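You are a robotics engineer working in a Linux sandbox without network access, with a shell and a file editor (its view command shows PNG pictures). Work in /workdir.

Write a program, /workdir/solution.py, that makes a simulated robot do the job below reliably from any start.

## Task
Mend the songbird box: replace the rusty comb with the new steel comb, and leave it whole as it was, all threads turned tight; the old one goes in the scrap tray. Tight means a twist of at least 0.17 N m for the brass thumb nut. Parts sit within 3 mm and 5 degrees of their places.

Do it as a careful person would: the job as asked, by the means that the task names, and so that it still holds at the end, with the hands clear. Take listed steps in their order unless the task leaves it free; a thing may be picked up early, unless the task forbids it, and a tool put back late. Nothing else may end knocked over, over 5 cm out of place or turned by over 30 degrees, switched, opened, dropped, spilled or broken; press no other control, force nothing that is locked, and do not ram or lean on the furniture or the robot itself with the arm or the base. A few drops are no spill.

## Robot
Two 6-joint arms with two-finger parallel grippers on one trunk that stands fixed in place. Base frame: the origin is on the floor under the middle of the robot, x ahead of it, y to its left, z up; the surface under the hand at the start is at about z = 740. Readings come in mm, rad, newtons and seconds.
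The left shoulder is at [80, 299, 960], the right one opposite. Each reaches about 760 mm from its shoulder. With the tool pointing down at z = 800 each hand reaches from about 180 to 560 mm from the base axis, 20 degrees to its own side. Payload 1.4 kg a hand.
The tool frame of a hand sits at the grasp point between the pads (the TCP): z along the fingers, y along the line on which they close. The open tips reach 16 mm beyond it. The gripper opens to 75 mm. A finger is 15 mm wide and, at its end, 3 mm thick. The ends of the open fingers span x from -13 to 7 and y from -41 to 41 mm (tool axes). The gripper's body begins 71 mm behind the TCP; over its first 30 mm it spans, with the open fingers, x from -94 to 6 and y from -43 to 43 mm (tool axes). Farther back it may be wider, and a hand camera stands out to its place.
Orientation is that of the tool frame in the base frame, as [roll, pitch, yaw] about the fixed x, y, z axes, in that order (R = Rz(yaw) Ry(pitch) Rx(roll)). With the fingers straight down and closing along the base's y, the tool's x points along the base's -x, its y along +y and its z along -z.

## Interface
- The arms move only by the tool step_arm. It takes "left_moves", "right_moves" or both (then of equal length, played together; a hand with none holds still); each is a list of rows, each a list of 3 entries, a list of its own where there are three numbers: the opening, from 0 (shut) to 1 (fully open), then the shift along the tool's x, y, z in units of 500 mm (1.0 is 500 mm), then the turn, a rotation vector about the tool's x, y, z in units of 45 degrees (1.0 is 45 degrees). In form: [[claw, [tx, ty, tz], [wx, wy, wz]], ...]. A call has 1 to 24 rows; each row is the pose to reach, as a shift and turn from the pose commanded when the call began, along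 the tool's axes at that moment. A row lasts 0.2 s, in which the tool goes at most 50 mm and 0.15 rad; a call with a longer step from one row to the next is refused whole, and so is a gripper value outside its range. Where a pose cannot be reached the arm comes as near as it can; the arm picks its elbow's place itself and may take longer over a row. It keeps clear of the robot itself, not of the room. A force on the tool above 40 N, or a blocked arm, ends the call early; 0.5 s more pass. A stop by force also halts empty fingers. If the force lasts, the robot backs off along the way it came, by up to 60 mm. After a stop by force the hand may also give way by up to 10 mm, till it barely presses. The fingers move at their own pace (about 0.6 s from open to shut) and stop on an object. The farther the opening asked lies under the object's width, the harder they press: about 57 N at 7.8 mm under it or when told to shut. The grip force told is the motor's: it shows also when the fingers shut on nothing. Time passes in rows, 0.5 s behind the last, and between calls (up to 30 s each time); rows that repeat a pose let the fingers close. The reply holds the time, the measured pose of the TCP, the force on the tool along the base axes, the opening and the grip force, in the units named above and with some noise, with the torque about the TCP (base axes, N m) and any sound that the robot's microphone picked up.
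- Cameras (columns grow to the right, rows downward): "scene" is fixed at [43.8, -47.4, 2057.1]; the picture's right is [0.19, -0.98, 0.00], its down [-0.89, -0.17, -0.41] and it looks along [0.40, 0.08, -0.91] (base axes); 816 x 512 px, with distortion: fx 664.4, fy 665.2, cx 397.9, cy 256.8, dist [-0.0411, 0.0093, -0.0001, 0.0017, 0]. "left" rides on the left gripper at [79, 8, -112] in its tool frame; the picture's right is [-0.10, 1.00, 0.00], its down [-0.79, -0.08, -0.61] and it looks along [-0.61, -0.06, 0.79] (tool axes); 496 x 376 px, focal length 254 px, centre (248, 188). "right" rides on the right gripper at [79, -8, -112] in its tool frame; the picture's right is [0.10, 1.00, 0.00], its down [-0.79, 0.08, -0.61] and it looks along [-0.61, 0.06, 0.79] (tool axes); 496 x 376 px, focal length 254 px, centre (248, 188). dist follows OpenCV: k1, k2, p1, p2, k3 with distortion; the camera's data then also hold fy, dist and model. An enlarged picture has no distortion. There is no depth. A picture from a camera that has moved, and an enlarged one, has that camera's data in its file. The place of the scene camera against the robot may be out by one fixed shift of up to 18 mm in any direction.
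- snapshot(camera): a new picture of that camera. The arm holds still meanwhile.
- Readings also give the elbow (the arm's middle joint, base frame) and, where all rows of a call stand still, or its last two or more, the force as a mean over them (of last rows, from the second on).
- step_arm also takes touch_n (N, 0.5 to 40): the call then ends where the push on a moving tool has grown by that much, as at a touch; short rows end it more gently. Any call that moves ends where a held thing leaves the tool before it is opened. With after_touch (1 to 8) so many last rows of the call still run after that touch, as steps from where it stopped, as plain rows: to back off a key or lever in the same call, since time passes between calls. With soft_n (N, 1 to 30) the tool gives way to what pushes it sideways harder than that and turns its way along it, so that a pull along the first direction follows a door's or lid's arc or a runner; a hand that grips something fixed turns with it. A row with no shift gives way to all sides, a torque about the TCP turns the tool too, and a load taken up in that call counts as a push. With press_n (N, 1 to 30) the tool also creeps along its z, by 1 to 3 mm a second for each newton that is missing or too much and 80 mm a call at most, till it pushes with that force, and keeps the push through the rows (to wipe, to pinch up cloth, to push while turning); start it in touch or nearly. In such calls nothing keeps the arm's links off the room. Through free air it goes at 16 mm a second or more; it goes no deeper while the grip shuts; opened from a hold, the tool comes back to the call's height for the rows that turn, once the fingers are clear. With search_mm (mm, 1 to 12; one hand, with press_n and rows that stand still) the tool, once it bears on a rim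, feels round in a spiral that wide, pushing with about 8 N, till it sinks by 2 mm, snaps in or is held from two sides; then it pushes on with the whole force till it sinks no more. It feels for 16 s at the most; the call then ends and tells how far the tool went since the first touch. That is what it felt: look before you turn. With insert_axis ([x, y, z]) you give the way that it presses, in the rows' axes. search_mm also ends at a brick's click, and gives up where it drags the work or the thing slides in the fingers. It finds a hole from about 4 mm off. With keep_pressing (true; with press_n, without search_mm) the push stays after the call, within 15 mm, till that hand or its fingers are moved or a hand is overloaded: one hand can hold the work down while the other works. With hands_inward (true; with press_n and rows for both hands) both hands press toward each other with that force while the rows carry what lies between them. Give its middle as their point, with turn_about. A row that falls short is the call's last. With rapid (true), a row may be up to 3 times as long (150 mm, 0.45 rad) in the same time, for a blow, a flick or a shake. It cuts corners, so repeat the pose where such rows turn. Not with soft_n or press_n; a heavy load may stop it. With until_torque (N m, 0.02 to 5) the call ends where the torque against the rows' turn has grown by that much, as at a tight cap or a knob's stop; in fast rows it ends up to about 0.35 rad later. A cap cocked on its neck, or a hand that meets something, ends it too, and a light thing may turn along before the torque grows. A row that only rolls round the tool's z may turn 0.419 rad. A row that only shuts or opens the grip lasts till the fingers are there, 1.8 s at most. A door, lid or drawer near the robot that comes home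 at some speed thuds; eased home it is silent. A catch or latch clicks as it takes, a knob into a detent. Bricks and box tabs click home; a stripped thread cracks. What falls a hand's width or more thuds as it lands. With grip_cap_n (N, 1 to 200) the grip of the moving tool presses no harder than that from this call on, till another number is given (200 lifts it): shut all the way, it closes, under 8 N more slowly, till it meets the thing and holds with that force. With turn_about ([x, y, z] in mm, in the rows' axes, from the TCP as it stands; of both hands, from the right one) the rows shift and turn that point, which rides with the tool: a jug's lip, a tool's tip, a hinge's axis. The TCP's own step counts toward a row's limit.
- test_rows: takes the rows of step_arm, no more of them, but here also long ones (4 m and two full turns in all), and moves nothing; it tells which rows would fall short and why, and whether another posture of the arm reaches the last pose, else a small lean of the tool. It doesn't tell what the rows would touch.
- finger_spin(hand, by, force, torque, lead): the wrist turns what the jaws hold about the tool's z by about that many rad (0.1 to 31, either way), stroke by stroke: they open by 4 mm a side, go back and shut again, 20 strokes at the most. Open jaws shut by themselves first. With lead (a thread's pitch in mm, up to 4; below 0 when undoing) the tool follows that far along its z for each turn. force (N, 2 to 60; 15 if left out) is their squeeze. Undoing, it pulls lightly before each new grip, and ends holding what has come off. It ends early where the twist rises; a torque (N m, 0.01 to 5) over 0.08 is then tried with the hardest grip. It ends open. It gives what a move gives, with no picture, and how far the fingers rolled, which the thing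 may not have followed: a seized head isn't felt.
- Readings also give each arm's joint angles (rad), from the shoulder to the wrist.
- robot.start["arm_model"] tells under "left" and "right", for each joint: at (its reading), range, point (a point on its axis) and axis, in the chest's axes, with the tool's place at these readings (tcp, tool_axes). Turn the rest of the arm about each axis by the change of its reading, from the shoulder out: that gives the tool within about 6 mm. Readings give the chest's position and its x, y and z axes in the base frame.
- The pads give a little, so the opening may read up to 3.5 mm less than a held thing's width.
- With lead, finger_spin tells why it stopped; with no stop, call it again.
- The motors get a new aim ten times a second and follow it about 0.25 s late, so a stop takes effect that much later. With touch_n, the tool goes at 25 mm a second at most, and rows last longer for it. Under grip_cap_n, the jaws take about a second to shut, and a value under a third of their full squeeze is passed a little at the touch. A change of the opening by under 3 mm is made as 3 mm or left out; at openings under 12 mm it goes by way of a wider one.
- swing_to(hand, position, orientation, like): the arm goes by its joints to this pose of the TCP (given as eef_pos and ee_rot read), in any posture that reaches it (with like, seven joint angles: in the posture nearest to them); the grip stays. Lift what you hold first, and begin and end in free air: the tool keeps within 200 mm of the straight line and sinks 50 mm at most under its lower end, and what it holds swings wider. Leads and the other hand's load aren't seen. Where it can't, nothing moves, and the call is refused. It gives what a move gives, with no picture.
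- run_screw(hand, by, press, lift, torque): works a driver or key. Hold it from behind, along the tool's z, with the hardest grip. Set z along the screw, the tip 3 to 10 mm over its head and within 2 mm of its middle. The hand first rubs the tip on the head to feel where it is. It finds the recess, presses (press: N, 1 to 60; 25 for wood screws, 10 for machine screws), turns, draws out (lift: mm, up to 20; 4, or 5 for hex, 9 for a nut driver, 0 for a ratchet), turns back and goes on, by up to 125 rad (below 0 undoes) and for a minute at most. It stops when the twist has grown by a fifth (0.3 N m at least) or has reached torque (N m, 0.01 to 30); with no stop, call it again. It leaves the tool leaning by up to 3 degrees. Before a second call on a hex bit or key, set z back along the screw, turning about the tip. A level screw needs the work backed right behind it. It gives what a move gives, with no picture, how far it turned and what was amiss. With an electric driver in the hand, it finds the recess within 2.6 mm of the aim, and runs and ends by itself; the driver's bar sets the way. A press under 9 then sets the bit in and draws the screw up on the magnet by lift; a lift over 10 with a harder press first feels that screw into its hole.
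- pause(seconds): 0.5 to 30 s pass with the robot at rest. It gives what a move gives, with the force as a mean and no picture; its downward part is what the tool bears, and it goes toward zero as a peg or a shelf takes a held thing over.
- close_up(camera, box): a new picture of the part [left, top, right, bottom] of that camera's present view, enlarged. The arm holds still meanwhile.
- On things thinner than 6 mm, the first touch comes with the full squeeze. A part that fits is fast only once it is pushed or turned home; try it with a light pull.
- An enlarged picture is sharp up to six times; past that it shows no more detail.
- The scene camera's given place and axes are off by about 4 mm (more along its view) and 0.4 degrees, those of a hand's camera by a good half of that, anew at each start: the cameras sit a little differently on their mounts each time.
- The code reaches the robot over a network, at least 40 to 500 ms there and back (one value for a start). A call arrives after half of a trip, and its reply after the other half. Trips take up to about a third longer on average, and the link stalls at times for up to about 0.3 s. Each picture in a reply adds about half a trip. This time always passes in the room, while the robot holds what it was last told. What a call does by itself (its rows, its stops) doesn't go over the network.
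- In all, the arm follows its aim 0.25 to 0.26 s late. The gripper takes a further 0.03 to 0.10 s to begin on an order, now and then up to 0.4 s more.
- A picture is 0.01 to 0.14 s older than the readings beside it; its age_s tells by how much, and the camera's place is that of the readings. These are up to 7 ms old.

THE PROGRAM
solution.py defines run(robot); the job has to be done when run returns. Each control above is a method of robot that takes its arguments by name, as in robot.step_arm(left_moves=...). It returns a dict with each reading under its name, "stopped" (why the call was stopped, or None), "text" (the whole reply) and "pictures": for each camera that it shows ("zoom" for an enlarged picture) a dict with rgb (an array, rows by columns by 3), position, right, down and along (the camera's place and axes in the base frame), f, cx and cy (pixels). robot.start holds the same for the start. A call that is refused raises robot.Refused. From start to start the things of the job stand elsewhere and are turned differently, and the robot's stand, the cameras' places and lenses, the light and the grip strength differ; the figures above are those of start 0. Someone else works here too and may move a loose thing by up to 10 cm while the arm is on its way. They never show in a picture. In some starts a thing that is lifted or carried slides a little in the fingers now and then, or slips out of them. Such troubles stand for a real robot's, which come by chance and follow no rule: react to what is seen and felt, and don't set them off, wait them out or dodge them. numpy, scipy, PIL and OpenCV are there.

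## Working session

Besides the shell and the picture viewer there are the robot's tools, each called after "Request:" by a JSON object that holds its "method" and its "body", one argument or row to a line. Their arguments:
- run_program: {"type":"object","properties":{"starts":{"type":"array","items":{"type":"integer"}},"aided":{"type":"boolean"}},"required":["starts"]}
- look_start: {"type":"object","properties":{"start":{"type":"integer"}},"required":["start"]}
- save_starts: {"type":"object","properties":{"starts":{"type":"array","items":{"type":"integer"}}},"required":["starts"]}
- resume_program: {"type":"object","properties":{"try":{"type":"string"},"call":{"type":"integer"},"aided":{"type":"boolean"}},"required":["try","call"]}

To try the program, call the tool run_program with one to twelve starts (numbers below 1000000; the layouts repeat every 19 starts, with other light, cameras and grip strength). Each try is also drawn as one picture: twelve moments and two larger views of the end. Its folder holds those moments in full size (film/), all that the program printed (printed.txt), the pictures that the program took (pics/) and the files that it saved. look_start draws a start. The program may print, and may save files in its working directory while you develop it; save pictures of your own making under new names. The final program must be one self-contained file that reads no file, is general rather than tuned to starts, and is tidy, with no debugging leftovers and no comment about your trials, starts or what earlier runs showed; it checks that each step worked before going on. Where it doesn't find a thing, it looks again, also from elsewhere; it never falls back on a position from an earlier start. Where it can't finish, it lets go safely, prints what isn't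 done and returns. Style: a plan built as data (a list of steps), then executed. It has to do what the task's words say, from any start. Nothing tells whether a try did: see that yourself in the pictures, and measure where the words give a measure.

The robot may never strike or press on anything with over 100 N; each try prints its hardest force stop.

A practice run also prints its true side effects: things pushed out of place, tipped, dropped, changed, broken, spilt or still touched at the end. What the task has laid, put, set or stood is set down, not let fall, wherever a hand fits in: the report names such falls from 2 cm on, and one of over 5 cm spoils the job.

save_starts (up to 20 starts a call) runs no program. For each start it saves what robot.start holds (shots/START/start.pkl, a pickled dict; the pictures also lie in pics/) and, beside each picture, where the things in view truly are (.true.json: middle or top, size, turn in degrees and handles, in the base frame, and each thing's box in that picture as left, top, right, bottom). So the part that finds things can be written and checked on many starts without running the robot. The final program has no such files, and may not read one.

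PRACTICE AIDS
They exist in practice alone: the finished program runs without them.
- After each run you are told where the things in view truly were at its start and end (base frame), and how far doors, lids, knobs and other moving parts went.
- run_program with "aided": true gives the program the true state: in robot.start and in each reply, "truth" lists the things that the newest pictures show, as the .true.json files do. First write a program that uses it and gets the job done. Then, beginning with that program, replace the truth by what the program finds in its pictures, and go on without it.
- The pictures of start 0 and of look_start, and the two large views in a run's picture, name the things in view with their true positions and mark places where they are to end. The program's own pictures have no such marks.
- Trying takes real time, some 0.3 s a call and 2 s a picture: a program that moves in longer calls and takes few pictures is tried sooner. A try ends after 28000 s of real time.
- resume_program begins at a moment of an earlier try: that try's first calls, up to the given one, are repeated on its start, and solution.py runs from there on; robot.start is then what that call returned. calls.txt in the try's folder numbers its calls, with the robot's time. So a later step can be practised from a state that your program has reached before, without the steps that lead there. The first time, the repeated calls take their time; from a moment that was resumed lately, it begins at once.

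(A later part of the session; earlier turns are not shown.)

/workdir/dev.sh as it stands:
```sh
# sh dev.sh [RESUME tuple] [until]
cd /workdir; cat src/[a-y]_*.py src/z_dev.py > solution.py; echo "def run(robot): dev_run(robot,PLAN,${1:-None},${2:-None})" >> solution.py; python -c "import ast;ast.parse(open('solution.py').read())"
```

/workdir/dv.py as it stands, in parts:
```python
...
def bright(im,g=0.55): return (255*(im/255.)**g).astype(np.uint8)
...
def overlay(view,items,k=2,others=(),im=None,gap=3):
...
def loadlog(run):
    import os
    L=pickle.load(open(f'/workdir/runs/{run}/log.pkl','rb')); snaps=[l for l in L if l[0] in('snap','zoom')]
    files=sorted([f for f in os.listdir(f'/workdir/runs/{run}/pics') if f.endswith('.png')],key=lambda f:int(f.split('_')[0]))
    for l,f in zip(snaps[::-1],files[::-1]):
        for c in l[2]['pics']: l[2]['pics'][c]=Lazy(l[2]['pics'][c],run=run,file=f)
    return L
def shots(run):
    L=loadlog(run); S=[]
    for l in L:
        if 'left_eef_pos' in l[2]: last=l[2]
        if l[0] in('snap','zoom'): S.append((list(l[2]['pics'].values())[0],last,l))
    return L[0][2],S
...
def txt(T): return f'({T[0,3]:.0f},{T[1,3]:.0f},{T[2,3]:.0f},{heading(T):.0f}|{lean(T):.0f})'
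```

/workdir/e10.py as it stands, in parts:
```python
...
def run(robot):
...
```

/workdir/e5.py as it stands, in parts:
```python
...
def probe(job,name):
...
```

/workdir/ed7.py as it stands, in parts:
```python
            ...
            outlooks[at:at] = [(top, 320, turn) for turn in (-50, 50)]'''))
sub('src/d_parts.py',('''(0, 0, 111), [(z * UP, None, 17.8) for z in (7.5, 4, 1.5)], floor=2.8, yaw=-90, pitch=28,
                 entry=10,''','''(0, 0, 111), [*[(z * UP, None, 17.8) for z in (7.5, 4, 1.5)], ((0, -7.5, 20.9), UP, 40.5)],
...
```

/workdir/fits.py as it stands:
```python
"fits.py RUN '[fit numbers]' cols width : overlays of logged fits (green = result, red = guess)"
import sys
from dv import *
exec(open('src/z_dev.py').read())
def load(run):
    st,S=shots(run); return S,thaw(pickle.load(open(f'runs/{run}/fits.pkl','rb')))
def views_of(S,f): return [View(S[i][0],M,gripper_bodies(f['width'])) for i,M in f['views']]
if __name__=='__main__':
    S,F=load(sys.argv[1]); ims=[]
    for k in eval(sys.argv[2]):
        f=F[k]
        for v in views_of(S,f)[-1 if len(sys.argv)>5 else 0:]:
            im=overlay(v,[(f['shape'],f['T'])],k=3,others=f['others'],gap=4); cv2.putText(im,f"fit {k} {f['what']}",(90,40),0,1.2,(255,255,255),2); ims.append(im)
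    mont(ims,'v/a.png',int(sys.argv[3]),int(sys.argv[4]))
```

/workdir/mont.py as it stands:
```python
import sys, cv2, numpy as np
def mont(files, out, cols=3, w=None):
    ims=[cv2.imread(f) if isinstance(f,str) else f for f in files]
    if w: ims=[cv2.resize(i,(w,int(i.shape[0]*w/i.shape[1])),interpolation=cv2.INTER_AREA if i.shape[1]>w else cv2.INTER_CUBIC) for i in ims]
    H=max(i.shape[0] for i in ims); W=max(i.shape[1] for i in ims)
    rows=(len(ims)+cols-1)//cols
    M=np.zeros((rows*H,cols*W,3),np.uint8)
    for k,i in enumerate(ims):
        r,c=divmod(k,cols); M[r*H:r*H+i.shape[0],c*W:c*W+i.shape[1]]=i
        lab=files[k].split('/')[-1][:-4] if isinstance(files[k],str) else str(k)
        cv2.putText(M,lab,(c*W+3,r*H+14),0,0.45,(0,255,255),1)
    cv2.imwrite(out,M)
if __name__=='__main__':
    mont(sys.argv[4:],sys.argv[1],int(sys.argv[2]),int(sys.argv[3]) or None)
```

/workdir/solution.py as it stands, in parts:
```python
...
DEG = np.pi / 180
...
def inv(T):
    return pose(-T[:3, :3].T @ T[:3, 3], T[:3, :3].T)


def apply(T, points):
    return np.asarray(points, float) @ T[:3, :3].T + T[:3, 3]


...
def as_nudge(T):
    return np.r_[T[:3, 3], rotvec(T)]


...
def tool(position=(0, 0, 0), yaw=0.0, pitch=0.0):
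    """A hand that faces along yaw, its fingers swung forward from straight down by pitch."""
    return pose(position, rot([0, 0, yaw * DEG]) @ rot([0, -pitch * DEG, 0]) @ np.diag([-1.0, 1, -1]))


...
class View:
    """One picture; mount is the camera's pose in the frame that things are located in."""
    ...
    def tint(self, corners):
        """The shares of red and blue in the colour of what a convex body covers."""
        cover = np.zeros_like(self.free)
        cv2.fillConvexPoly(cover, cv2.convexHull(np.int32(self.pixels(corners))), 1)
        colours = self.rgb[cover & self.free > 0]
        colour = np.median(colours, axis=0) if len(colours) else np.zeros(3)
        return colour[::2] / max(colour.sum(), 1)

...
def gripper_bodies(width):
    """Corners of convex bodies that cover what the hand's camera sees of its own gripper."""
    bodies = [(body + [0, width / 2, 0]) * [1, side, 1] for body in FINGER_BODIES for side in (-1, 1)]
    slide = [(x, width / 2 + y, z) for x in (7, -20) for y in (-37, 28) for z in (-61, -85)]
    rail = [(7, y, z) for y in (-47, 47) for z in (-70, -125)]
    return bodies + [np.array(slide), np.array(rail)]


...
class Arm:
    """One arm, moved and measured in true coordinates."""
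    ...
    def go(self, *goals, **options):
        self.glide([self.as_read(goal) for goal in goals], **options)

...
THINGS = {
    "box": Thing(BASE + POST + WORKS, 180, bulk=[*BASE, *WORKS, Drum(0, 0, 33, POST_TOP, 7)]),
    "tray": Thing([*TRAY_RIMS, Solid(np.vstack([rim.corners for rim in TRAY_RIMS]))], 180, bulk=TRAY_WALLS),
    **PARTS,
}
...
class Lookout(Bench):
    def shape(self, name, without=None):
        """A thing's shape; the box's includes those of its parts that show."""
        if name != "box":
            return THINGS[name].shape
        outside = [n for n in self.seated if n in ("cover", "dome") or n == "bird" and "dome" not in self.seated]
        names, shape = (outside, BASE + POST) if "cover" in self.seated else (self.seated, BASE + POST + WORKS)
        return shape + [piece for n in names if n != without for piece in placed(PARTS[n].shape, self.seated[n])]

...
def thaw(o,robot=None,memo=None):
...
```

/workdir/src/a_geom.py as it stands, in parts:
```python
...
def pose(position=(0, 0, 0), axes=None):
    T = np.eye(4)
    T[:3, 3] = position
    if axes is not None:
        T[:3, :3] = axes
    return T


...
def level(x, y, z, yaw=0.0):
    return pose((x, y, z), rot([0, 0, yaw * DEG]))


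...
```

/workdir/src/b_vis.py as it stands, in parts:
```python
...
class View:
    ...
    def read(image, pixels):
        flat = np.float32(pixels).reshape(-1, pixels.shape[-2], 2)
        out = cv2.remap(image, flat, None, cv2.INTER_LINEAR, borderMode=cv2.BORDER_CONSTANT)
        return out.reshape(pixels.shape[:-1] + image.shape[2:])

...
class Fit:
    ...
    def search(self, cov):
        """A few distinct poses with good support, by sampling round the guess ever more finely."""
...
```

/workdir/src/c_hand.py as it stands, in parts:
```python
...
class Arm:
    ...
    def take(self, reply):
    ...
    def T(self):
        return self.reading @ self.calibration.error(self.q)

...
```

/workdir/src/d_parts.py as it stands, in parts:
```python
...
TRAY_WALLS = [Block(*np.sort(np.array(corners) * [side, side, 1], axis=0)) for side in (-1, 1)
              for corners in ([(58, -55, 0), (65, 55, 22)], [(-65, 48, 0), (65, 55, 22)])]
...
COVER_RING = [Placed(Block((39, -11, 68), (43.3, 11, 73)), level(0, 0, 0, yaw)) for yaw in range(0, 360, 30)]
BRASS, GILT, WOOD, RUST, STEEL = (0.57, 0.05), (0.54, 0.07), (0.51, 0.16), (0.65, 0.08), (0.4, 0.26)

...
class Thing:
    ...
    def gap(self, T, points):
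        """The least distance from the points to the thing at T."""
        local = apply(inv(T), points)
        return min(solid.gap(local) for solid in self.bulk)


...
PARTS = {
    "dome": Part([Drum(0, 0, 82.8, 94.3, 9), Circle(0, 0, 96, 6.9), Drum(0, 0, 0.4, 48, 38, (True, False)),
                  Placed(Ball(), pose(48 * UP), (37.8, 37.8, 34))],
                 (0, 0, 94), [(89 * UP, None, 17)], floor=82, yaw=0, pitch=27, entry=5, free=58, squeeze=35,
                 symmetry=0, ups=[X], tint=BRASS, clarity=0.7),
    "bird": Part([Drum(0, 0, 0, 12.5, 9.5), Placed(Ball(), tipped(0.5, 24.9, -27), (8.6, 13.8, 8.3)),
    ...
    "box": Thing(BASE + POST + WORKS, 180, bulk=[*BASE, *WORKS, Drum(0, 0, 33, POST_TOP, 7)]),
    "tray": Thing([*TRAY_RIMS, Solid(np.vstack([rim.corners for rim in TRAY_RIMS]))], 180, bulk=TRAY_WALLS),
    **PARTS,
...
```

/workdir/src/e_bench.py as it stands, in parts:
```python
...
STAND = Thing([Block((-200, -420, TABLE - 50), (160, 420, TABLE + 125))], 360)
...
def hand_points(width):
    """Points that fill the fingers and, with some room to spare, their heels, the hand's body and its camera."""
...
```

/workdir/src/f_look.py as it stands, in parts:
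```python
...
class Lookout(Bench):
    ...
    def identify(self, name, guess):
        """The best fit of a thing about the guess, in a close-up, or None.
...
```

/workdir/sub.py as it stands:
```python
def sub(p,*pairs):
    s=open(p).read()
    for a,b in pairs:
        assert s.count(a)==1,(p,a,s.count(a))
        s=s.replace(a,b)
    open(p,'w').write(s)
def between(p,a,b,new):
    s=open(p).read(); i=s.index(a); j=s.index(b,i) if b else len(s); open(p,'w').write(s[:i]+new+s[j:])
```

```bash
cd /workdir && cat > t34.py <<'EOF'
import re,glob,subprocess,sys,cv2,numpy as np
from mont import mont
ims=[]
for d in sorted(glob.glob('runs/030_start*'))+sorted(glob.glob('runs/026_start13[0-3]')):
    t=open(d+'/dbg.txt').read(); m=re.findall(r'sight tray fit(\d+) pic\S+ share=(\S+) n=(\d+)',t)
    print(d,m)
    if not m: continue
    subprocess.run(['python','fits.py',d[5:],f'[{m[0][0]}]','1','400']); ims.append(cv2.imread('v/a.png'))
mont(ims[:12],'v/a.png',4,390)
EOF
python t34.py
```

```text
runs/030_start0 [('6', '0.81', '198'), ('66', '0.52', '116'), ('67', '0.70', '206')]
runs/030_start1 [('6', '0.61', '187'), ('79', '0.52', '116'), ('80', '0.61', '206')]
runs/030_start2 [('6', '0.75', '207')]
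runs/030_start3 [('6', '0.67', '253')]
runs/030_start4 [('6', '0.81', '198'), ('95', '0.44', '97'), ('96', '0.68', '208')]
runs/030_start5 [('6', '0.82', '198'), ('73', '0.65', '105'), ('74', '0.69', '204')]
runs/030_start6 [('6', '0.61', '218'), ('90', '0.61', '108'), ('91', '0.59', '196')]
runs/030_start7 [('6', '0.75', '204'), ('86', '0.66', '99'), ('87', '0.62', '208')]
runs/026_start130 [('6', '0.75', '195'), ('60', '0.75', '129'), ('61', '0.64', '206')]
runs/026_start131 [('6', '0.79', '212'), ('63', '0.48', '97'), ('64', '0.73', '202')]
runs/026_start132 [('6', '0.77', '190'), ('61', '0.61', '117'), ('62', '0.55', '210')]
runs/026_start133 [('6', '0.70', '207'), ('60', '0.58', '99'), ('61', '0.53', '206')]
```

View /workdir/v/a.png

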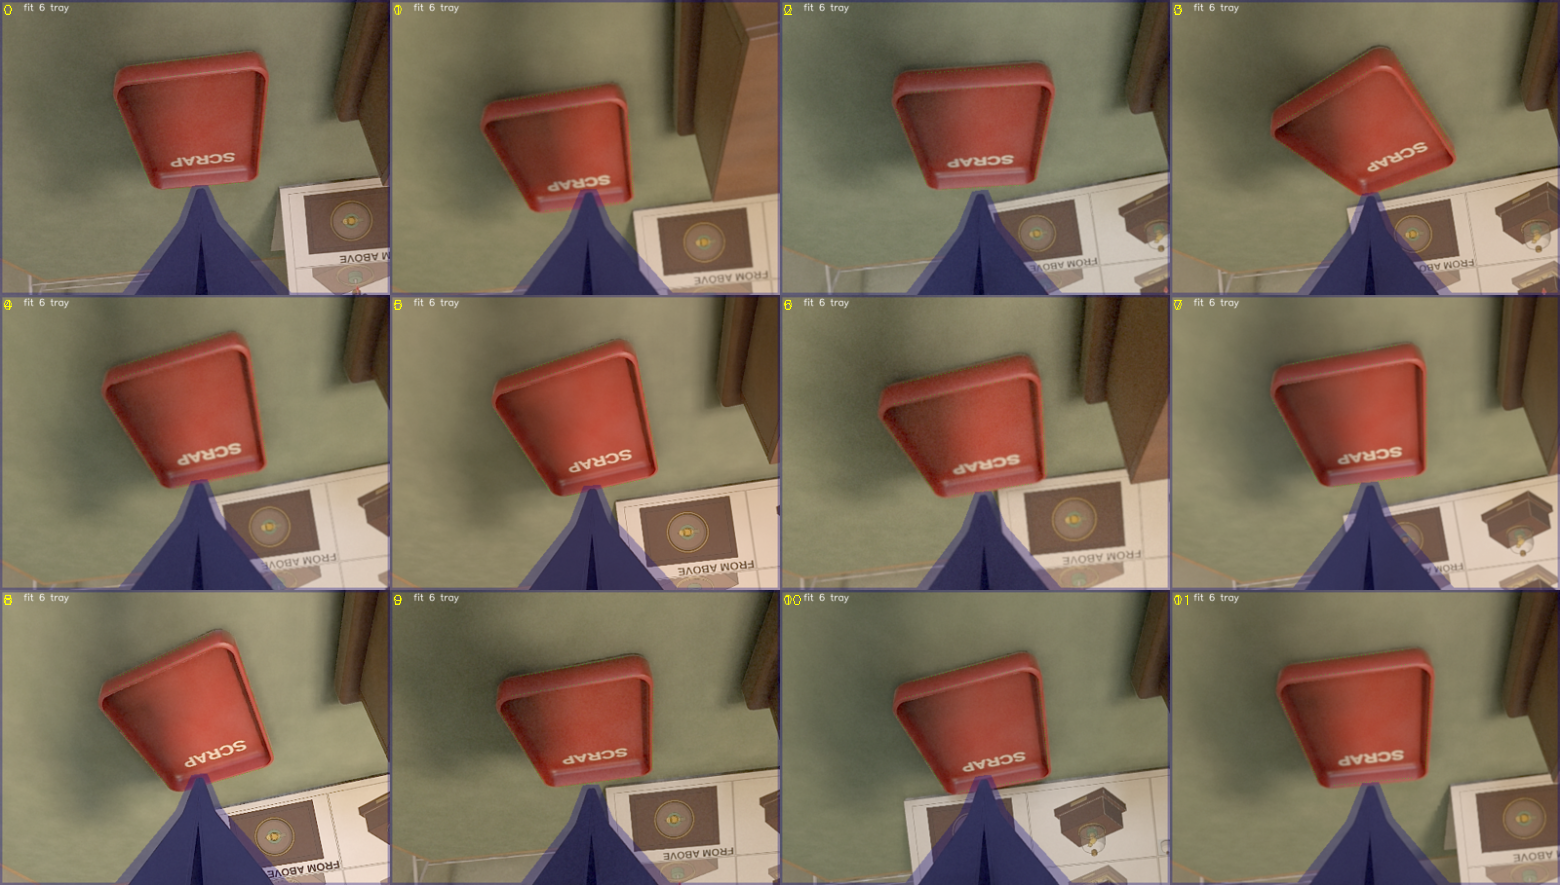

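```bash
cd /workdir && cat fits.py | head -20; cat > t35.py <<'EOF'
import re,glob,sys,pickle
sys.path.insert(0,'.')
from solution import *
import dv
for d in sorted(glob.glob('runs/030_start*'))+sorted(glob.glob('runs/026_start1*')):
    try:
        F=thaw(pickle.load(open(d+'/fits.pkl','rb'))); _,S=dv.shots(d[5:])
    except Exception as e: continue
    out=[]
    for f in F:
        if f['what']=='tray':
            i,m=f['views'][-1]; v=View(S[i][0],m,gripper_bodies(f['width'])); out.append(v.tint(apply(f['T'],THINGS['tray'].shape[0].corners)))
    print(d[5:],*np.round(out,2))
EOF
python t35.py
```

```text
"fits.py RUN '[fit numbers]' cols width : overlays of logged fits (green = result, red = guess)"
import sys
from dv import *
exec(open('src/z_dev.py').read())
def load(run):
    st,S=shots(run); return S,thaw(pickle.load(open(f'runs/{run}/fits.pkl','rb')))
def views_of(S,f): return [View(S[i][0],M,gripper_bodies(f['width'])) for i,M in f['views']]
if __name__=='__main__':
    S,F=load(sys.argv[1]); ims=[]
    for k in eval(sys.argv[2]):
        f=F[k]
        for v in views_of(S,f)[-1 if len(sys.argv)>5 else 0:]:
            im=overlay(v,[(f['shape'],f['T'])],k=3,others=f['others'],gap=4); cv2.putText(im,f"fit {k} {f['what']}",(90,40),0,1.2,(255,255,255),2); ims.append(im)
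    mont(ims,'v/a.png',int(sys.argv[3]),int(sys.argv[4]))
030_start0 [0.72 0.11] [0.64 0.12] [0.69 0.11]
030_start1 [0.73 0.09] [0.68 0.09] [0.77 0.07]
030_start2 [0.69 0.12]
030_start3 [0.74 0.1 ]
030_start4 [0.71 0.11] [0.64 0.13] [0.7 0.1]
030_start5 [0.73 0.1 ] [0.69 0.08] [0.77 0.07]
030_start6 [0.72 0.11] [0.65 0.11] [0.73 0.09]
030_start7 [0.71 0.11] [0.65 0.12] [0.73 0.08]
026_start126 [0.71 0.11] [0.65 0.12] [0.7 0.1]
026_start127 [0.74 0.1 ] [0.69 0.1 ] [0.72 0.09]
026_start128 [0.71 0.11] [0.66 0.12] [0.68 0.11]
026_start129 [0.71 0.12] [0.62 0.14] [0.65 0.13]
026_start130 [0.71 0.12] [0.65 0.12] [0.69 0.11]
026_start131 [0.73 0.1 ] [0.65 0.11] [0.72 0.09]
026_start132 [0.7  0.12] [0.62 0.14] [0.67 0.12]
026_start133 [0.73 0.1 ] [0.67 0.1 ] [0.71 0.09]
026_start134 [0.72 0.1 ] [0.66 0.1 ] [0.71 0.09]
026_start135 [0.72 0.11] [0.67 0.11] [0.7  0.11]
026_start136 [0.73 0.1 ] [0.67 0.12] [0.68 0.11]
```

```bash
cd /workdir && for s in 0 2; do echo "--- $s"; grep -n -E "!!|stopped|heard: (thud|clat)" runs/030_start$s/dbg.txt | cut -c1-260 | grep -v "torque grew" | head -16; done
```

```text
--- 0
47:!! FOUND steel comb (635,390,740,-42|0) mid [627. 381. 747.] [('steel comb', [621.0, 390.0, 752.0], -130.0, 0)]
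134:!! LET FALL bird (400,268,794,84|0)
137:!! TROUBLE take the bird off the bird slipped out of the fingers
179:!! FOUND bird (400,267,740,84|0) mid [397. 268. 761.] [('yellow bird', [392.0, 275.0, 760.0], -5.0, 0)]
756:!! LET FALL near nut (477,69,802,-92|1)
759:!! TROUBLE turn the near nut on tight the near nut slipped out of the fingers
802:!! FOUND near nut (474,68,740,-0|0) mid [474.  68. 747.] [('walnut cover', [386.0, 425.0, 782.0], -69.0, 0), ('brass thumb nu', [557.0, 246.0, 810.0], 3.0, 0)]
1089:#914 3r  t=1343 p=[366.7, 161.1, 860.9] F=[0.1, 0.1, -0.2] Tz=-0.03 w=0.0 stopped in row 3 (left hand): the held thing left the tool; the commanded pose is now the measured one
1091:!! TROUBLE put the dome on the dome slipped out of the fingers
1133:!! FOUND dome (354,163,740,-0|0) mid [354. 163. 788.] [('clear dome', [352.0, 169.0, 788.0], -115.0, 0)]
1147:!! LET FALL dome (532,181,927,-0|1)
1148:#937 3r  t=1380 p=[525.8, 190.7, 1022.9] F=[-0.2, -0.2, -0.5] Tz=0.0 w=31.1 heard: thud, thud
1150:!! TROUBLE put the dome on the dome slipped out of the fingers
2230:!! TROUBLE put the dome on the dome is nowhere to be seen
3314:!! TROUBLE put the dome on the dome is nowhere to be seen
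4415:!! TROUBLE put the dome on the dome is nowhere to be seen
--- 2
103:!! FOUND steel comb (618,393,748,40|11) mid [626. 385. 754.] [('steel comb', [617.0, 384.0, 754.0], -50.0, 11)]
149:!! LET FALL dome (537,144,916,1|1)
150:#57 3r  t=90 p=[523.0, 145.0, 1008.5] F=[-2.3, 1.0, -1.4] Tz=-0.01 w=31.0 heard: thud
151:#58 3r  t=92 p=[524.0, 144.5, 1008.1] F=[3.3, -1.4, 1.3] Tz=0.01 w=0.0 heard: thud
152:!! TROUBLE take the dome off the dome slipped out of the fingers
154:#59 2r  t=93 p=[523.9, 144.5, 1008.1] F=[-0.8, -0.1, 0.2] Tz=0.01 w=0.0 heard: thud
1265:!! TROUBLE take the dome off the dome is nowhere to be seen
2391:!! TROUBLE take the dome off the dome is nowhere to be seen
3516:!! TROUBLE take the dome off the dome is nowhere to be seen
4644:!! TROUBLE take the dome off the dome is nowhere to be seen
5759:!! TROUBLE take the dome off the dome is nowhere to be seen
```

```bash
cd /workdir && python - <<'EOF'
from sub import *
sub('src/d_parts.py',('''180, bulk=TRAY_WALLS),''','''180, tint=RED, clarity=0.85,
                  bulk=TRAY_WALLS),'''),
('''BRASS, GILT, WOOD, RUST, STEEL = (0.57, 0.05), (0.54, 0.07), (0.51, 0.16), (0.65, 0.08), (0.4, 0.26)''',
'''BRASS, GILT, WOOD, RUST, STEEL, RED = (0.57, 0.05), (0.54, 0.07), (0.51, 0.16), (0.65, 0.08), (0.4, 0.26), (0.7, 0.11)'''))
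EOF
cat > near.py <<'EOF'
"near.py RUN L0 L1 x y r [minmerit]: guesses near a point"
import sys,re
a=sys.argv; L=open(f'runs/{a[1]}/dbg.txt').read().split('\n')[int(a[2]):int(a[3])]; x,y,r=map(float,a[4:7]); mm=float(a[7]) if len(a)>7 else 0
call=''; shown=True
for l in L:
    if l.startswith('#'): call=' '.join(l.split()[:1])+' '+re.search(r'p=\[.*?\]',l)[0]; shown=False
    m=re.search(r'-> \((-?\d+),(-?\d+),.*\) (\S+) (\S+) (\d+)$',l)
    if m and 'guess' in l and ((int(m[1])-x)**2+(int(m[2])-y)**2)**.5<r and float(m[3])>=mm:
        if not shown: print(call); shown=True
        print(l)
EOF
python near.py 030_start0 1150 2230 292 53 70 0.15 | head -50; ls runs/030_start0/film | tail -3
```

```text
#1010 p=[320.7, 84.5, 965.8]
    guess False (249,71,778,152|90) -> (252,71,780,150|90) 0.85 47 196
    guess True (254,69,778,152|90) -> (253,71,779,150|90) 0.79 48 196
    guess False (254,69,778,152|90) -> (252,71,780,150|90) 0.85 47 196
09_1425s.png
10_1756s.png
11_2129s.png
```

```bash
cd /workdir && awk '/^#1010 /{f=1} f&&c++<135' runs/030_start0/dbg.txt | awk '!/guess/||($(NF-2)>0.42)' | cut -c1-140 | head -30; grep -n "^#" runs/030_start0/dbg.txt | awk -F: '$1>1150&&$1<2230' | cut -c1-60
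```

```text
#1010 8r  t=1498 p=[320.7, 84.5, 965.8] F=[3.0, -2.0, 1.0] Tz=-0.03 w=0.0 
    guess False (249,71,778,152|90) -> (252,71,780,150|90) 0.85 47 196
    guess True (254,69,778,152|90) -> (253,71,779,150|90) 0.79 48 196
    guess False (254,69,778,152|90) -> (252,71,780,150|90) 0.85 47 196
#1014 14r  t=1506 p=[238.2, 86.8, 900.7] F=[2.2, -1.5, 0.8] Tz=-0.05 w=0.0 
#1016 24r  t=1513 p=[454.2, 430.9, 957.3] F=[-1.6, -1.4, -1.1] Tz=0.03 w=0.0 
#1017 1r  t=1514 p=[454.2, 430.9, 957.3] F=[-1.8, -0.9, -0.4] Tz=0.0 w=0.0 
1152:#939 2r  t=1384 p=[526.2, 189.9, 1023.3] F=[1.5, 0.2, 1
1153:#940 3r  t=1385 p=[525.7, 189.7, 1024.4] F=[-3.3, 1.0, 
1154:#941 12r  t=1388 p=[483.0, 230.0, 988.4] F=[3.8, -0.8, 
1158:#946 9r  t=1392 p=[496.4, 290.4, 985.5] F=[-4.6, -0.8, 
1239:#956 22r  t=1407 p=[431.5, 135.3, 982.4] F=[2.5, -1.0, 
1313:#967 11r  t=1419 p=[557.6, 234.3, 904.1] F=[0.2, -0.2, 
1332:#970 20r  t=1425 p=[434.3, 230.2, 958.0] F=[5.1, -0.6, 
1435:#978 11r  t=1440 p=[338.4, 283.9, 1002.2] F=[1.8, -0.4,
1538:#986 9r  t=1454 p=[403.1, 283.3, 965.9] F=[-1.1, 0.6, -
1641:#994 8r  t=1468 p=[288.2, 265.1, 968.3] F=[2.4, 0.2, 0.
1744:#1002 15r  t=1484 p=[437.6, 93.2, 960.7] F=[-1.4, 0.9, 
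1847:#1010 8r  t=1498 p=[320.7, 84.5, 965.8] F=[3.0, -2.0, 1
1882:#1014 14r  t=1506 p=[238.2, 86.8, 900.7] F=[2.2, -1.5, 
1900:#1016 24r  t=1513 p=[454.2, 430.9, 957.3] F=[-1.6, -1.4
1901:#1017 1r  t=1514 p=[454.2, 430.9, 957.3] F=[-1.8, -0.9,
2004:#1025 14r  t=1529 p=[278.4, 419.0, 966.4] F=[2.2, 0.6, 
2107:#1033 8r  t=1543 p=[310.2, 538.5, 956.7] F=[-1.6, -1.6,
2211:#1042 16r  t=1558 p=[247.2, 862.9, 875.8] F=[-1.4, -6.7
```

```bash
cd /workdir && sed -n '1882,1899p' runs/030_start0/dbg.txt | cut -c1-120; sed -n '2205,2229p' runs/030_start0/dbg.txt | awk '!/guess/||($(NF-2)>0.3)'| cut -c1-150; cat > pat.py <<'EOF'
"pat.py RUN '[calls]' cols w : pictures taken at these call numbers"
import sys,dv,cv2
L=dv.loadlog(sys.argv[1]); ims=[]
for n in eval(sys.argv[2]):
    while L[n][0]!='snap': n+=1
    im=list(L[n][2]['pics'].values())[0]['rgb'][:,:,::-1].copy(); im=dv.bright(im,0.7); cv2.putText(im,f'call {n}',(60,20),0,0.6,(255,255,255),1); ims.append(im)
dv.mont(ims,'v/a.png',int(sys.argv[3]),int(sys.argv[4]))
EOF
python pat.py 030_start0 "[1011,1012,1013,1015,979,1003]" 3 500
```

```text
#1014 14r  t=1506 p=[238.2, 86.8, 900.7] F=[2.2, -1.5, 0.8] Tz=-0.05 w=0.0 
    guess False (253,71,779,150|90) -> (254,71,781,149|95) -0.19 37 224
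    guess True (253,72,778,145|90) -> (252,71,778,150|90) -0.11 44 237
    guess False (253,72,778,145|90) -> (255,71,782,149|97) -0.18 36 223
    guess True (250,63,778,173|90) -> (252,71,778,150|90) -0.16 44 237
    guess False (250,63,778,173|90) -> (255,71,782,147|97) -0.22 37 222
    guess True (279,51,740,0|0) -> (284,52,739,0|0) -0.59 -5 255
    guess False (279,51,740,0|0) -> (281,48,736,0|13) -0.40 16 216
    guess True (304,39,778,-39|90) -> (302,42,778,-32|90) -0.39 -0 278
    guess False (304,39,778,-39|90) -> (304,42,772,-31|78) -0.25 13 287
    guess True (283,-21,778,-11|90) -> (272,-27,778,-28|90) -0.58 -25 265
    guess False (283,-21,778,-11|90) -> (275,-28,773,-30|98) -0.58 -16 255
    guess True (297,92,778,60|90) -> (308,89,778,65|90) -0.33 -5 238
    guess False (297,92,778,60|90) -> (299,90,776,57|104) -0.41 -0 226
    guess True (314,89,778,32|90) -> (302,73,778,42|90) -0.47 -10 254
    guess False (314,89,778,32|90) -> (317,89,776,33|95) -0.62 -15 258
    guess True (270,87,778,116|90) -> (253,73,778,148|90) -0.28 42 240
    guess False (270,87,778,116|90) -> (272,84,779,121|98) -0.63 -3 235
#1042 16r  t=1558 p=[247.2, 862.9, 875.8] F=[-1.4, -6.7, -0.7] Tz=0.02 w=0.0 
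    grain 0.025 of 2
```

View /workdir/v/a.png

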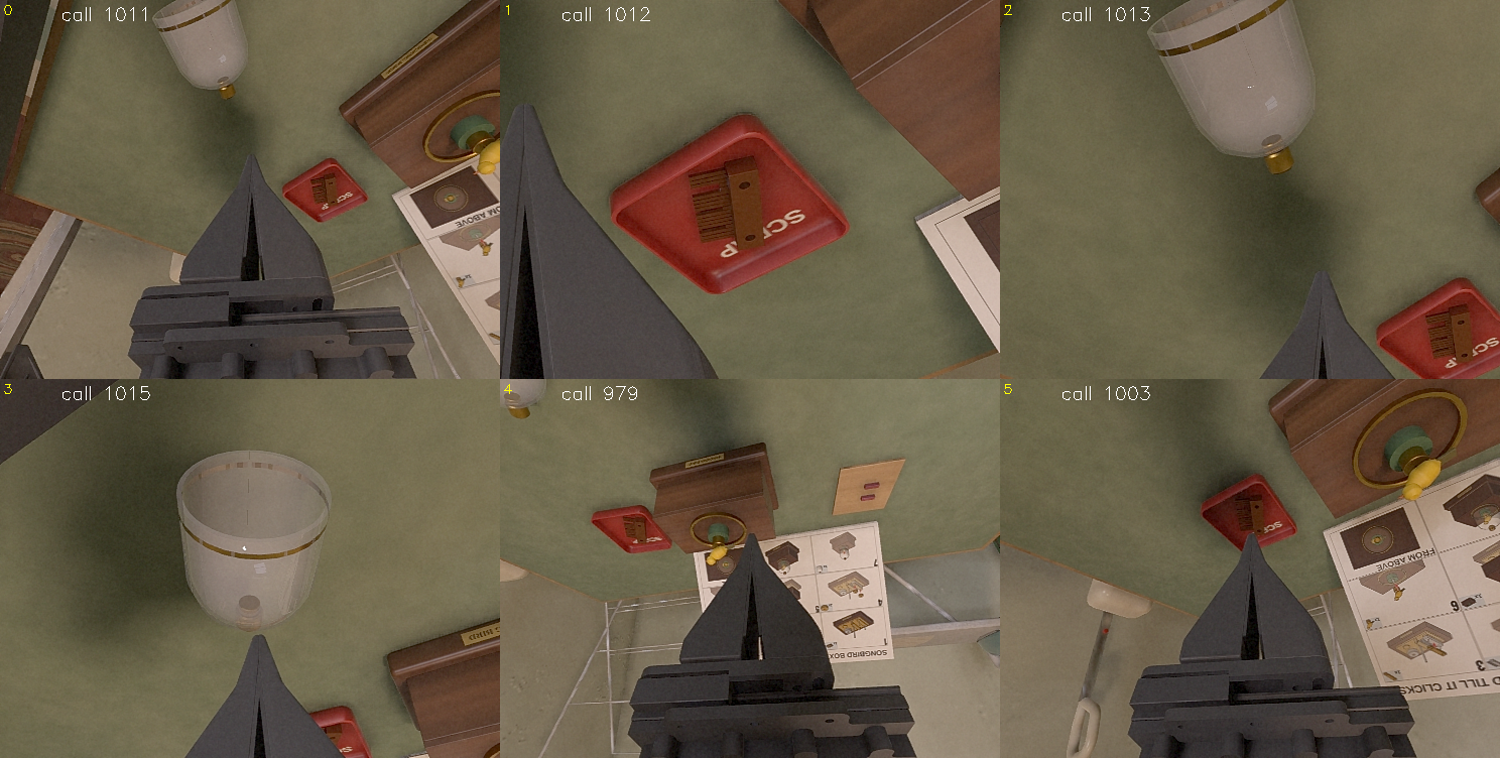

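```bash
cd /workdir && python near.py 030_start6 741 1806 460 2 20 0.3 | head -40; python near.py 030_start6 2116 3235 535 176 20 0.33 | head -40
```

```text
#367 p=[411.3, 38.4, 962.8]
    guess False (456,4,740,0|0) -> (458,3,736,0|2) 0.46 32 181
    guess True (456,5,740,0|0) -> (455,5,740,-0|0) 0.36 22 183
    guess False (456,5,740,0|0) -> (458,3,737,-0|2) 0.46 33 181
    guess True (457,4,754,0|180) -> (458,3,754,-72|180) 0.43 41 282
    guess False (457,4,754,0|180) -> (458,3,754,-111|179) 0.45 37 282
    guess False (463,-1,752,-39|90) -> (461,0,749,-40|73) 0.38 17 184
    guess False (458,-4,752,-67|90) -> (459,-0,750,-52|73) 0.30 9 186
    guess False (448,14,752,131|90) -> (448,11,754,141|107) 0.34 18 290
#375 p=[446.0, 4.2, 833.4]
    guess False (458,3,754,-72|180) -> (455,1,754,-125|178) 0.51 44 304
    guess True (452,2,740,0|0) -> (453,1,739,0|0) 0.40 26 194
    guess False (452,2,740,0|0) -> (455,1,738,0|1) 0.50 32 192
    guess True (455,1,754,0|180) -> (455,1,754,-109|180) 0.47 46 302
    guess False (455,1,754,0|180) -> (455,1,755,-124|178) 0.51 45 304
    guess True (457,1,752,-11|90) -> (457,0,752,-16|90) 0.32 10 202
    guess False (457,1,752,-11|90) -> (460,-0,749,-14|85) 0.34 13 196
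#377 p=[437.4, 82.9, 950.4]
    guess False (455,5,740,0|0) -> (456,3,737,-0|1) 0.50 36 177
    guess True (456,5,740,0|0) -> (455,5,739,-0|0) 0.45 35 180
    guess False (456,5,740,0|0) -> (456,3,737,-0|1) 0.51 37 177
    guess True (456,3,754,0|180) -> (457,3,754,-128|180) 0.49 52 278
    guess False (456,3,754,0|180) -> (457,3,754,-139|180) 0.49 44 278
    guess False (459,1,752,-53|90) -> (460,-1,749,-50|80) 0.38 17 182
#386 p=[443.7, 3.8, 829.8]
    guess False (457,3,754,-128|180) -> (455,1,755,-111|178) 0.49 45 303
    guess True (453,2,740,0|0) -> (453,2,739,0|0) 0.41 25 194
    guess False (453,2,740,0|0) -> (455,1,737,0|2) 0.52 38 193
    guess True (456,0,754,0|180) -> (455,1,754,-68|180) 0.39 37 302
    guess False (456,0,754,0|180) -> (455,1,755,-109|178) 0.49 46 304
    guess True (458,1,752,-11|90) -> (457,1,752,-14|90) 0.37 15 202
    guess False (458,1,752,-11|90) -> (456,1,751,-14|61) 0.30 10 198
#388 p=[330.3, 68.2, 964.0]
    guess False (451,5,740,0|0) -> (455,3,738,0|1) 0.49 33 192
    guess True (454,4,740,0|0) -> (454,4,740,0|0) 0.45 31 193
    guess False (454,4,740,0|0) -> (454,3,739,-0|3) 0.50 31 192
    guess True (456,2,754,0|180) -> (456,2,754,-77|180) 0.51 53 297
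    guess False (456,2,754,0|180) -> (456,2,754,-118|179) 0.52 46 297
    guess True (458,2,752,-32|90) -> (458,1,752,-34|90) 0.30 6 195
    guess False (461,5,752,-4|90) -> (459,2,751,-22|79) 0.30 11 195
#666 p=[443.7, 92.9, 960.7]
    guess False (532,175,784,0|0) -> (526,176,791,0|20) 0.56 48 199
    guess False (520,168,798,0|0) -> (523,175,793,0|20) 0.56 45 203
    guess False (533,171,810,11|90) -> (535,172,807,14|85) 0.42 21 205
    guess False (531,176,784,0|0) -> (526,176,791,0|20) 0.56 48 199
    guess False (546,179,796,11|90) -> (541,176,800,14|82) 0.38 21 199
#681 p=[488.4, 166.1, 910.8]
    guess False (526,176,791,0|20) -> (526,179,791,0|20) 0.56 36 181
    guess False (519,173,798,0|0) -> (524,179,792,0|20) 0.51 34 183
    guess False (532,175,784,0|0) -> (527,179,789,0|19) 0.51 37 179
    guess False (534,173,810,-4|90) -> (538,171,805,-14|88) 0.46 23 196
    guess False (547,175,796,-4|90) -> (541,171,801,-13|87) 0.38 20 193
#764 p=[515.1, 178.3, 880.2]
    guess False (527,179,789,0|19) -> (526,180,790,0|20) 0.57 33 173
    guess False (519,176,798,0|0) -> (525,180,791,0|20) 0.53 35 176
    guess False (531,169,810,-32|90) -> (537,169,805,-27|93) 0.44 23 197
    guess False (532,174,784,0|0) -> (527,180,789,0|20) 0.52 36 173
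    guess False (545,168,796,-25|90) -> (540,169,802,-27|92) 0.43 21 194
```

```bash
cd /workdir && cat > t36.py <<'EOF'
"false merits per search"
import re,glob,sys,collections
import numpy as np
for d in sorted(glob.glob(f'runs/{sys.argv[1]}_start*')):
    G=[];t0=None;t=0
    for l in open(d+'/dbg.txt'):
        if l.startswith('#'): t=int(re.search(r't=(\d+)',l)[1])
        if l.startswith('== step') or 'sight' in l and not G: G=[];t0=t
        m=re.search(r'guess.*-> \((-?\d+),(-?\d+),(-?\d+),(-?\d+)\|(\d+)\) (\S+) (\S+) (\d+)$',l)
        if m: G.append([float(x) for x in m.groups()])
        m=re.match(r'!! FOUND (.*?) \((-?\d+),(-?\d+),(-?\d+),(-?\d+)\|(\d+)',l)
        if m and G:
            G=np.array(G); far=np.hypot(G[:,0]-int(m[2]),G[:,1]-int(m[3]))>30; f=G[far]; f=f[np.argsort(-f[:,5])[:1]]
            print(d[9:],m[1],f'({m[2]},{m[3]},{m[4]}|{m[6]})',f'{t-t0}s true {G[~far][:,5].max():.2f}','false',*[f"{x[5]:.2f}@({x[0]:.0f},{x[1]:.0f},{x[2]:.0f}|{x[4]:.0f})" for x in f]); G=[];t0=t
EOF
python t36.py 030
```

```text
start0 steel comb (635,390,740|0) 15s true 0.76 false 0.40@(610,371,754|22)
start0 bird (400,267,740|0) 21s true 0.73 false 0.31@(479,266,740|0)
start0 near nut (474,68,740|0) 16s true 0.68 false 0.30@(527,83,748|91)
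start0 dome (354,163,740|0) 13s true 0.85 false 0.37@(322,156,778|90)
start1 steel comb (653,285,740|0) 15s true 0.63 false 0.27@(610,338,759|16)
start1 near nut (407,162,755|179) 44s true 0.58 false 0.49@(546,198,805|2)
start1 near nut (475,474,752|90) 57s true 0.57 false 0.24@(498,341,754|85)
start1 far nut (411,-14,752|90) 15s true 0.61 false 0.53@(469,-28,743|1)
start1 far nut (390,-60,742|1) 33s true 0.60 false
start1 bird (362,213,740|0) 35s true 0.69 false 0.27@(396,217,750|92)
start1 bird (373,206,740|0) 21s true 0.69 false 0.24@(409,211,750|101)
start2 steel comb (618,393,748|11) 21s true 0.70 false 0.56@(705,270,748|31)
start3 steel comb (631,360,740|0) 25s true 0.71 false 0.56@(697,250,749|32)
start3 near nut (449,163,754|180) 32s true 0.65 false 0.00@(525,156,752|90)
start3 near nut (449,163,754|180) 19s true 0.67 false -0.36@(410,138,752|90)
start3 near nut (448,163,754|180) 30s true 0.65 false 0.48@(459,302,747|91)
start3 near nut (448,163,754|180) 31s true 0.66 false 0.49@(460,302,746|91)
start3 near nut (449,163,754|180) 17s true 0.67 false -0.19@(421,143,747|90)
start4 steel comb (523,388,740|0) 14s true 0.75 false 0.19@(529,428,740|0)
start4 bird (480,212,844|90) 20s true 0.64 false 0.07@(472,161,833|6)
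start4 bird (479,212,844|90) 17s true 0.67 false 0.16@(469,164,833|6)
start4 bird (479,212,845|90) 17s true 0.65 false 0.09@(471,162,833|11)
start4 bird (335,302,750|93) 62s true 0.68 false 0.29@(331,269,751|95)
start4 bird (375,400,750|91) 38s true 0.65 false 0.33@(349,383,752|105)
start4 bird (373,390,750|91) 45s true 0.68 false 0.18@(346,375,749|98)
start4 bird (346,243,740|0) 55s true 0.68 false 0.29@(374,256,749|90)
start4 far nut (350,380,740|0) 28s true 0.63 false 0.38@(423,356,752|90)
start4 near nut (320,215,754|180) 29s true 0.60 false 0.30@(563,-15,752|99)
start4 near nut (346,396,752|90) 56s true 0.64 false 0.33@(429,365,749|86)
start4 cover (339,-119,740|0) 19s true 0.68 false 0.52@(298,-71,790|79)
start5 steel comb (591,410,740|0) 14s true 0.74 false -0.06@(559,425,753|15)
start5 cover (460,169,795|20) 27s true 0.72 false 0.40@(380,186,850|75)
start5 far nut (382,312,740|0) 15s true 0.75 false 0.35@(417,269,753|92)
start5 near nut (342,238,740|0) 15s true 0.70 false -0.15@(377,231,750|90)
start6 steel comb (583,336,747|2) 60s true 0.66 false 0.55@(703,360,755|30)
start6 near nut (456,2,755|178) 217s true 0.57 false 0.54@(475,59,752|90)
start6 near nut (481,532,752|90) 53s true 0.58 false 0.10@(565,435,753|95)
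start6 far nut (527,179,789|20) 248s true 0.57 false 0.61@(470,-23,745|1)
start7 steel comb (601,393,740|0) 16s true 0.72 false 0.24@(635,395,740|0)
start7 dome (281,-64,796|109) 26s true 0.67 false 0.11@(553,-54,771|79)
start7 dome (263,-62,791|107) 33s true 0.79 false 0.31@(245,-104,778|88)
start7 dome (344,83,740|1) 41s true 0.82 false 0.41@(421,-19,778|90)
start7 cover (500,119,795|19) 38s true 0.69 false 0.37@(515,255,881|88)
start7 bar (438,464,740|0) 20s true 0.75 false -0.62@(460,403,748|90)
start7 near nut (444,261,740|0) 31s true 0.62 false 0.37@(379,225,754|97)
start7 dome (301,155,740|1) 17s true 0.75 false 0.33@(405,99,770|88)
start7 dome (295,168,740|1) 16s true 0.74 false 0.29@(262,181,777|90)
```

```bash
cd /workdir && sh dev.sh && grep -c grain runs/030_start6/dbg.txt && grep grain runs/030_start6/dbg.txt | awk '{print $2,$4}' | sort | uniq -c | sort -rn | head -5; cat > t37.py <<'EOF'
from t31 import *
import dv
run='030_start6'; name='near nut'
L=dv.loadlog(run); job=load(run,'7r363'); arm=job.arm
for i in range(364,390):
    n,kw,r,_=L[i]
    if n=='step_arm': arm.take(r)
    elif L[i-1][0]=='step_arm' and i in (376,387):
        ps=[L[j][2]['pics']['zoom'] for j in range(i,i+3) if L[j][0]=='snap' and L[j][1]==kw]
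        for k in range(1,len(ps)+1):
            for blur in (0,0.8):
                rgb=np.mean([p['rgb'] for p in ps[:k]],axis=0)
                view=View({**ps[0],'rgb':cv2.GaussianBlur(rgb,(0,0),blur) if blur else rgb},arm.mount,gripper_bodies(arm.width)); arm.close_up=lambda *a:view
                f=job.identify(name,level(455,1,740)@PARTS[name].rests[2])
                print(i,k,blur,round(view.grain,4),f and (txt(arm.T@f.T),round(f.merit,2),round(f.share,2)))
        dv.mont([dv.overlay(view,[(f.shape,f.T)],k=2)],'v/a.png',1,800)
EOF
python t37.py
```

```text
123
     21 0.021 2
     17 0.024 2
     14 0.023 2
     14 0.022 2
     10 0.020 2
376 1 0 0.0229 ('(455,1,754,-113|180)', np.float64(0.47), np.float64(0.51))
376 1 0.8 0.0153 ('(455,1,754,-122|178)', np.float64(0.5), np.float64(0.55))
387 1 0 0.0239 ('(455,1,755,-110|178)', np.float64(0.49), np.float64(0.54))
387 1 0.8 0.016 ('(455,1,755,-111|178)', np.float64(0.5), np.float64(0.55))
```

View /workdir/v/a.png

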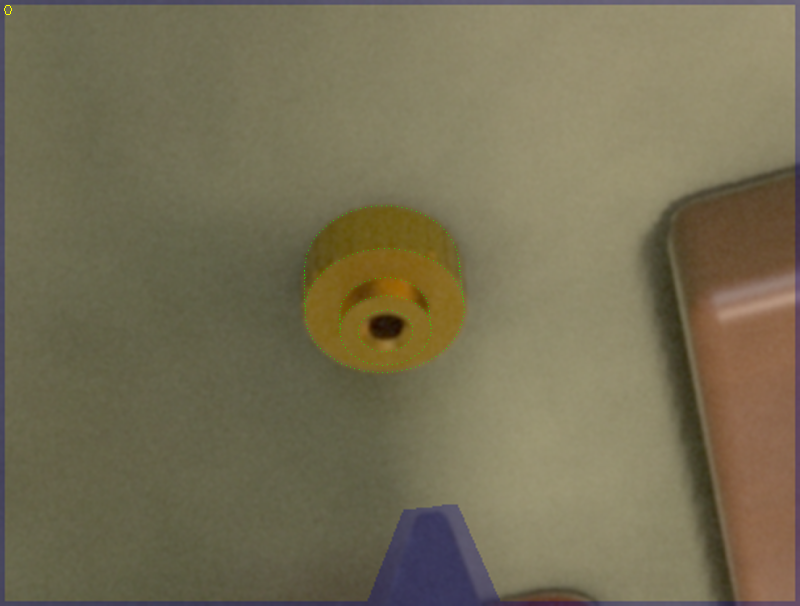

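```bash
cd /workdir && cat > e11.py <<'EOF'

def run(robot):
    arm=Arm(robot,'left'); sh=arm.kinematics.points[0,:2]; out=[]
    arm.go(tool((380,300,950)))
    for b,z,p,t in itertools.product((-60,-30,0,30,60),(770,820,880,950,1030),(0,15,40),(0,90)):
        rs=np.arange(340,101,-10); aims=[tool((*(sh+r*np.array([np.cos(b*DEG),np.sin(b*DEG)])),z),b+t,p) for r in rs]
        rows=[[0.4,list(x[:3]/500),list(x[3:]/(45*DEG))] for x in (as_nudge(inv(arm.aim)@a) for a in aims)]
        try: text=robot.test_rows(left_moves=rows)['text']
        except robot.Refused as e: text='refused '+str(e)
        out.append((b,z,p,t,aims,text))
    pickle.dump(out,open('probe.pkl','wb')); print(out[30][-1][:600])
EOF
cat src/[a-y]_*.py src/z_dev.py e11.py > solution.py
```

```text
(no output)
```

Request:
{"method": "run_program", "body": {
  "starts": [6],
  "aided": true
}}

```text
start 6: the program ran to its end; ended at 31 s after 151 calls; force stops 0; side effects: none; picture: runs/031_start6/film.png
truly, at the start (base frame, mm): songbird box middle [530.0, 140.0, 800.0], turned -90.0 degrees; steel comb middle [581.0, 341.0, 752.0], turned 143.0 degrees; walnut cover middle [530.0, 140.0, 808.0], turned -90.0 degrees; clear dome middle [530.0, 140.0, 882.0], turned -90.0 degrees; yellow bird middle [530.0, 144.0, 871.0], turned -90.0 degrees; scrap tray top [623.0, -35.0, 744.0], turned -90.0 degrees; scrap tray middle [623.0, -35.0, 751.0], turned -90.0 degrees; spares board middle [617.0, 374.0, 746.0], turned -98.0 degrees
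truly, at the end (base frame, mm): songbird box middle [530.0, 140.0, 800.0], turned -90.0 degrees; steel comb middle [581.0, 341.0, 752.0], turned 143.0 degrees; walnut cover middle [530.0, 140.0, 808.0], turned -90.0 degrees; clear dome middle [530.0, 140.0, 882.0], turned -90.0 degrees; yellow bird middle [530.0, 144.0, 871.0], turned -90.0 degrees; scrap tray top [623.0, -35.0, 744.0], turned -90.0 degrees; spares board middle [617.0, 374.0, 746.0], turned -98.0 degrees; scrap tray middle [623.0, -35.0, 751.0], turned -90.0 degrees
left hand would fall short: row 19, 20, 21, 22, 23, 24 (row 19: the arm would meet the robot's body; short by 4.0 mm and 0.0 rad; no clear posture reaches the last pose from here)
```

```bash
cd /workdir && sh dev.sh && cat > t38.py <<'EOF'
from t31 import *
P=pickle.load(open('runs/031_start6/probe.pkl','rb')); sh=np.array([60.2,300]); tab={}
H=hand_points(30)
for b,z,p,t,aims,text in P:
    m=re.search(r"\(row (\d+): (.*?);",text)
    if not m: s='  -  '
    else:
        k=int(m[1])-1; r=340-10*k; why='B' if 'body' in m[2] else 'S' if 'itself' in m[2] or 'own' in m[2] else 'j'
        pts=apply(aims[k],H); s=f"{why}{r}"
        if why=='B': s+=f"/{STAND.gap(pose(),pts):.0f}/{np.linalg.norm(pts[:,:2]-sh,axis=1).min():.0f}"
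    tab.setdefault((t,p,z),[]).append(s)
for k,v in sorted(tab.items()): print(k,*[f"{x:14}" for x in v])
print({re.sub(r'[\d.]+','#',m[1]) for *_,t in P for m in [re.search(r"\(row \d+: (.*?);",t)] if m})
EOF
python t38.py
```

```text
(0, 0, 770) B310/1/199     B160/1/49      B140/1/30      B150/0/40      B170/1/59     
(0, 0, 820) B300/7/189     B160/8/49      B160/49/49     B160/8/49      B160/1/50     
(0, 0, 880) B150/0/40      B150/16/40     B150/44/40     B150/16/40     B150/0/40     
(0, 0, 950)   -              -              -              -              -           
(0, 0, 1030) j340           j340           j340           j340           j340          
(0, 15, 770) B330/0/184     B240/0/94      B220/0/74      B240/0/94      B270/0/124    
(0, 15, 820) B310/2/164     B170/3/25      B170/23/25     B170/3/25      B170/2/25     
(0, 15, 880) B190/0/45      B190/51/44     B190/83/44     B190/51/44     B190/33/45    
(0, 15, 950) B130/69/8      B130/69/8      B130/74/8      B130/69/8      B130/69/8     
(0, 15, 1030)   -              -              -              -              -           
(0, 40, 770) B340/0/159     B270/0/89      B250/0/69      B280/0/99      B340/5/159    
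(0, 40, 820) B340/0/159     B270/0/89      B250/0/69      B280/0/99      B300/0/119    
(0, 40, 880) B210/0/30      B210/26/29     B210/26/29     B210/26/29     B210/26/30    
(0, 40, 950) B210/69/30     B210/96/29     B210/96/29     B210/96/29     B210/93/30    
(0, 40, 1030)   -              -              -              -              -           
(90, 0, 770) B270/1/221     B180/1/131     B160/11/111    B210/14/161    B210/14/161   
(90, 0, 820) B270/7/221     B170/7/121     B150/7/101     B200/8/151     B210/16/161   
(90, 0, 880) B130/0/81      B120/0/71      B120/2/71      B120/0/71      B120/0/71     
(90, 0, 950) B110/70/61     B110/70/61     B110/70/61     B110/70/61     B110/70/61    
(90, 0, 1030) j340           j340           j340           j340           j340          
(90, 15, 770) B340/0/291     B200/0/151     B160/11/111    B210/14/161    B220/17/171   
(90, 15, 820) B280/2/231     B180/3/131     B150/3/101     B180/5/131     B210/8/161    
(90, 15, 880) B120/0/71      B120/0/71      B130/12/81     B120/0/71      B130/0/81     
(90, 15, 950) B110/69/61     B110/69/61     B110/69/61     B110/69/61     B110/69/61    
(90, 15, 1030) j340           j340           j340           j340           j340          
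(90, 40, 770) B340/0/291     B220/0/171     j170           B190/5/141     B220/17/171   
(90, 40, 820) B340/0/291     B220/0/171     j170           j170           B220/17/171   
(90, 40, 880) j170           j170           j170           j170           j170          
(90, 40, 950) j170           j170           j170           j170           j170          
(90, 40, 1030) j340           j340           j340           j340           j340          
{'joint # at its end (# is at the shoulder)', "the arm would meet the robot's body"}
```

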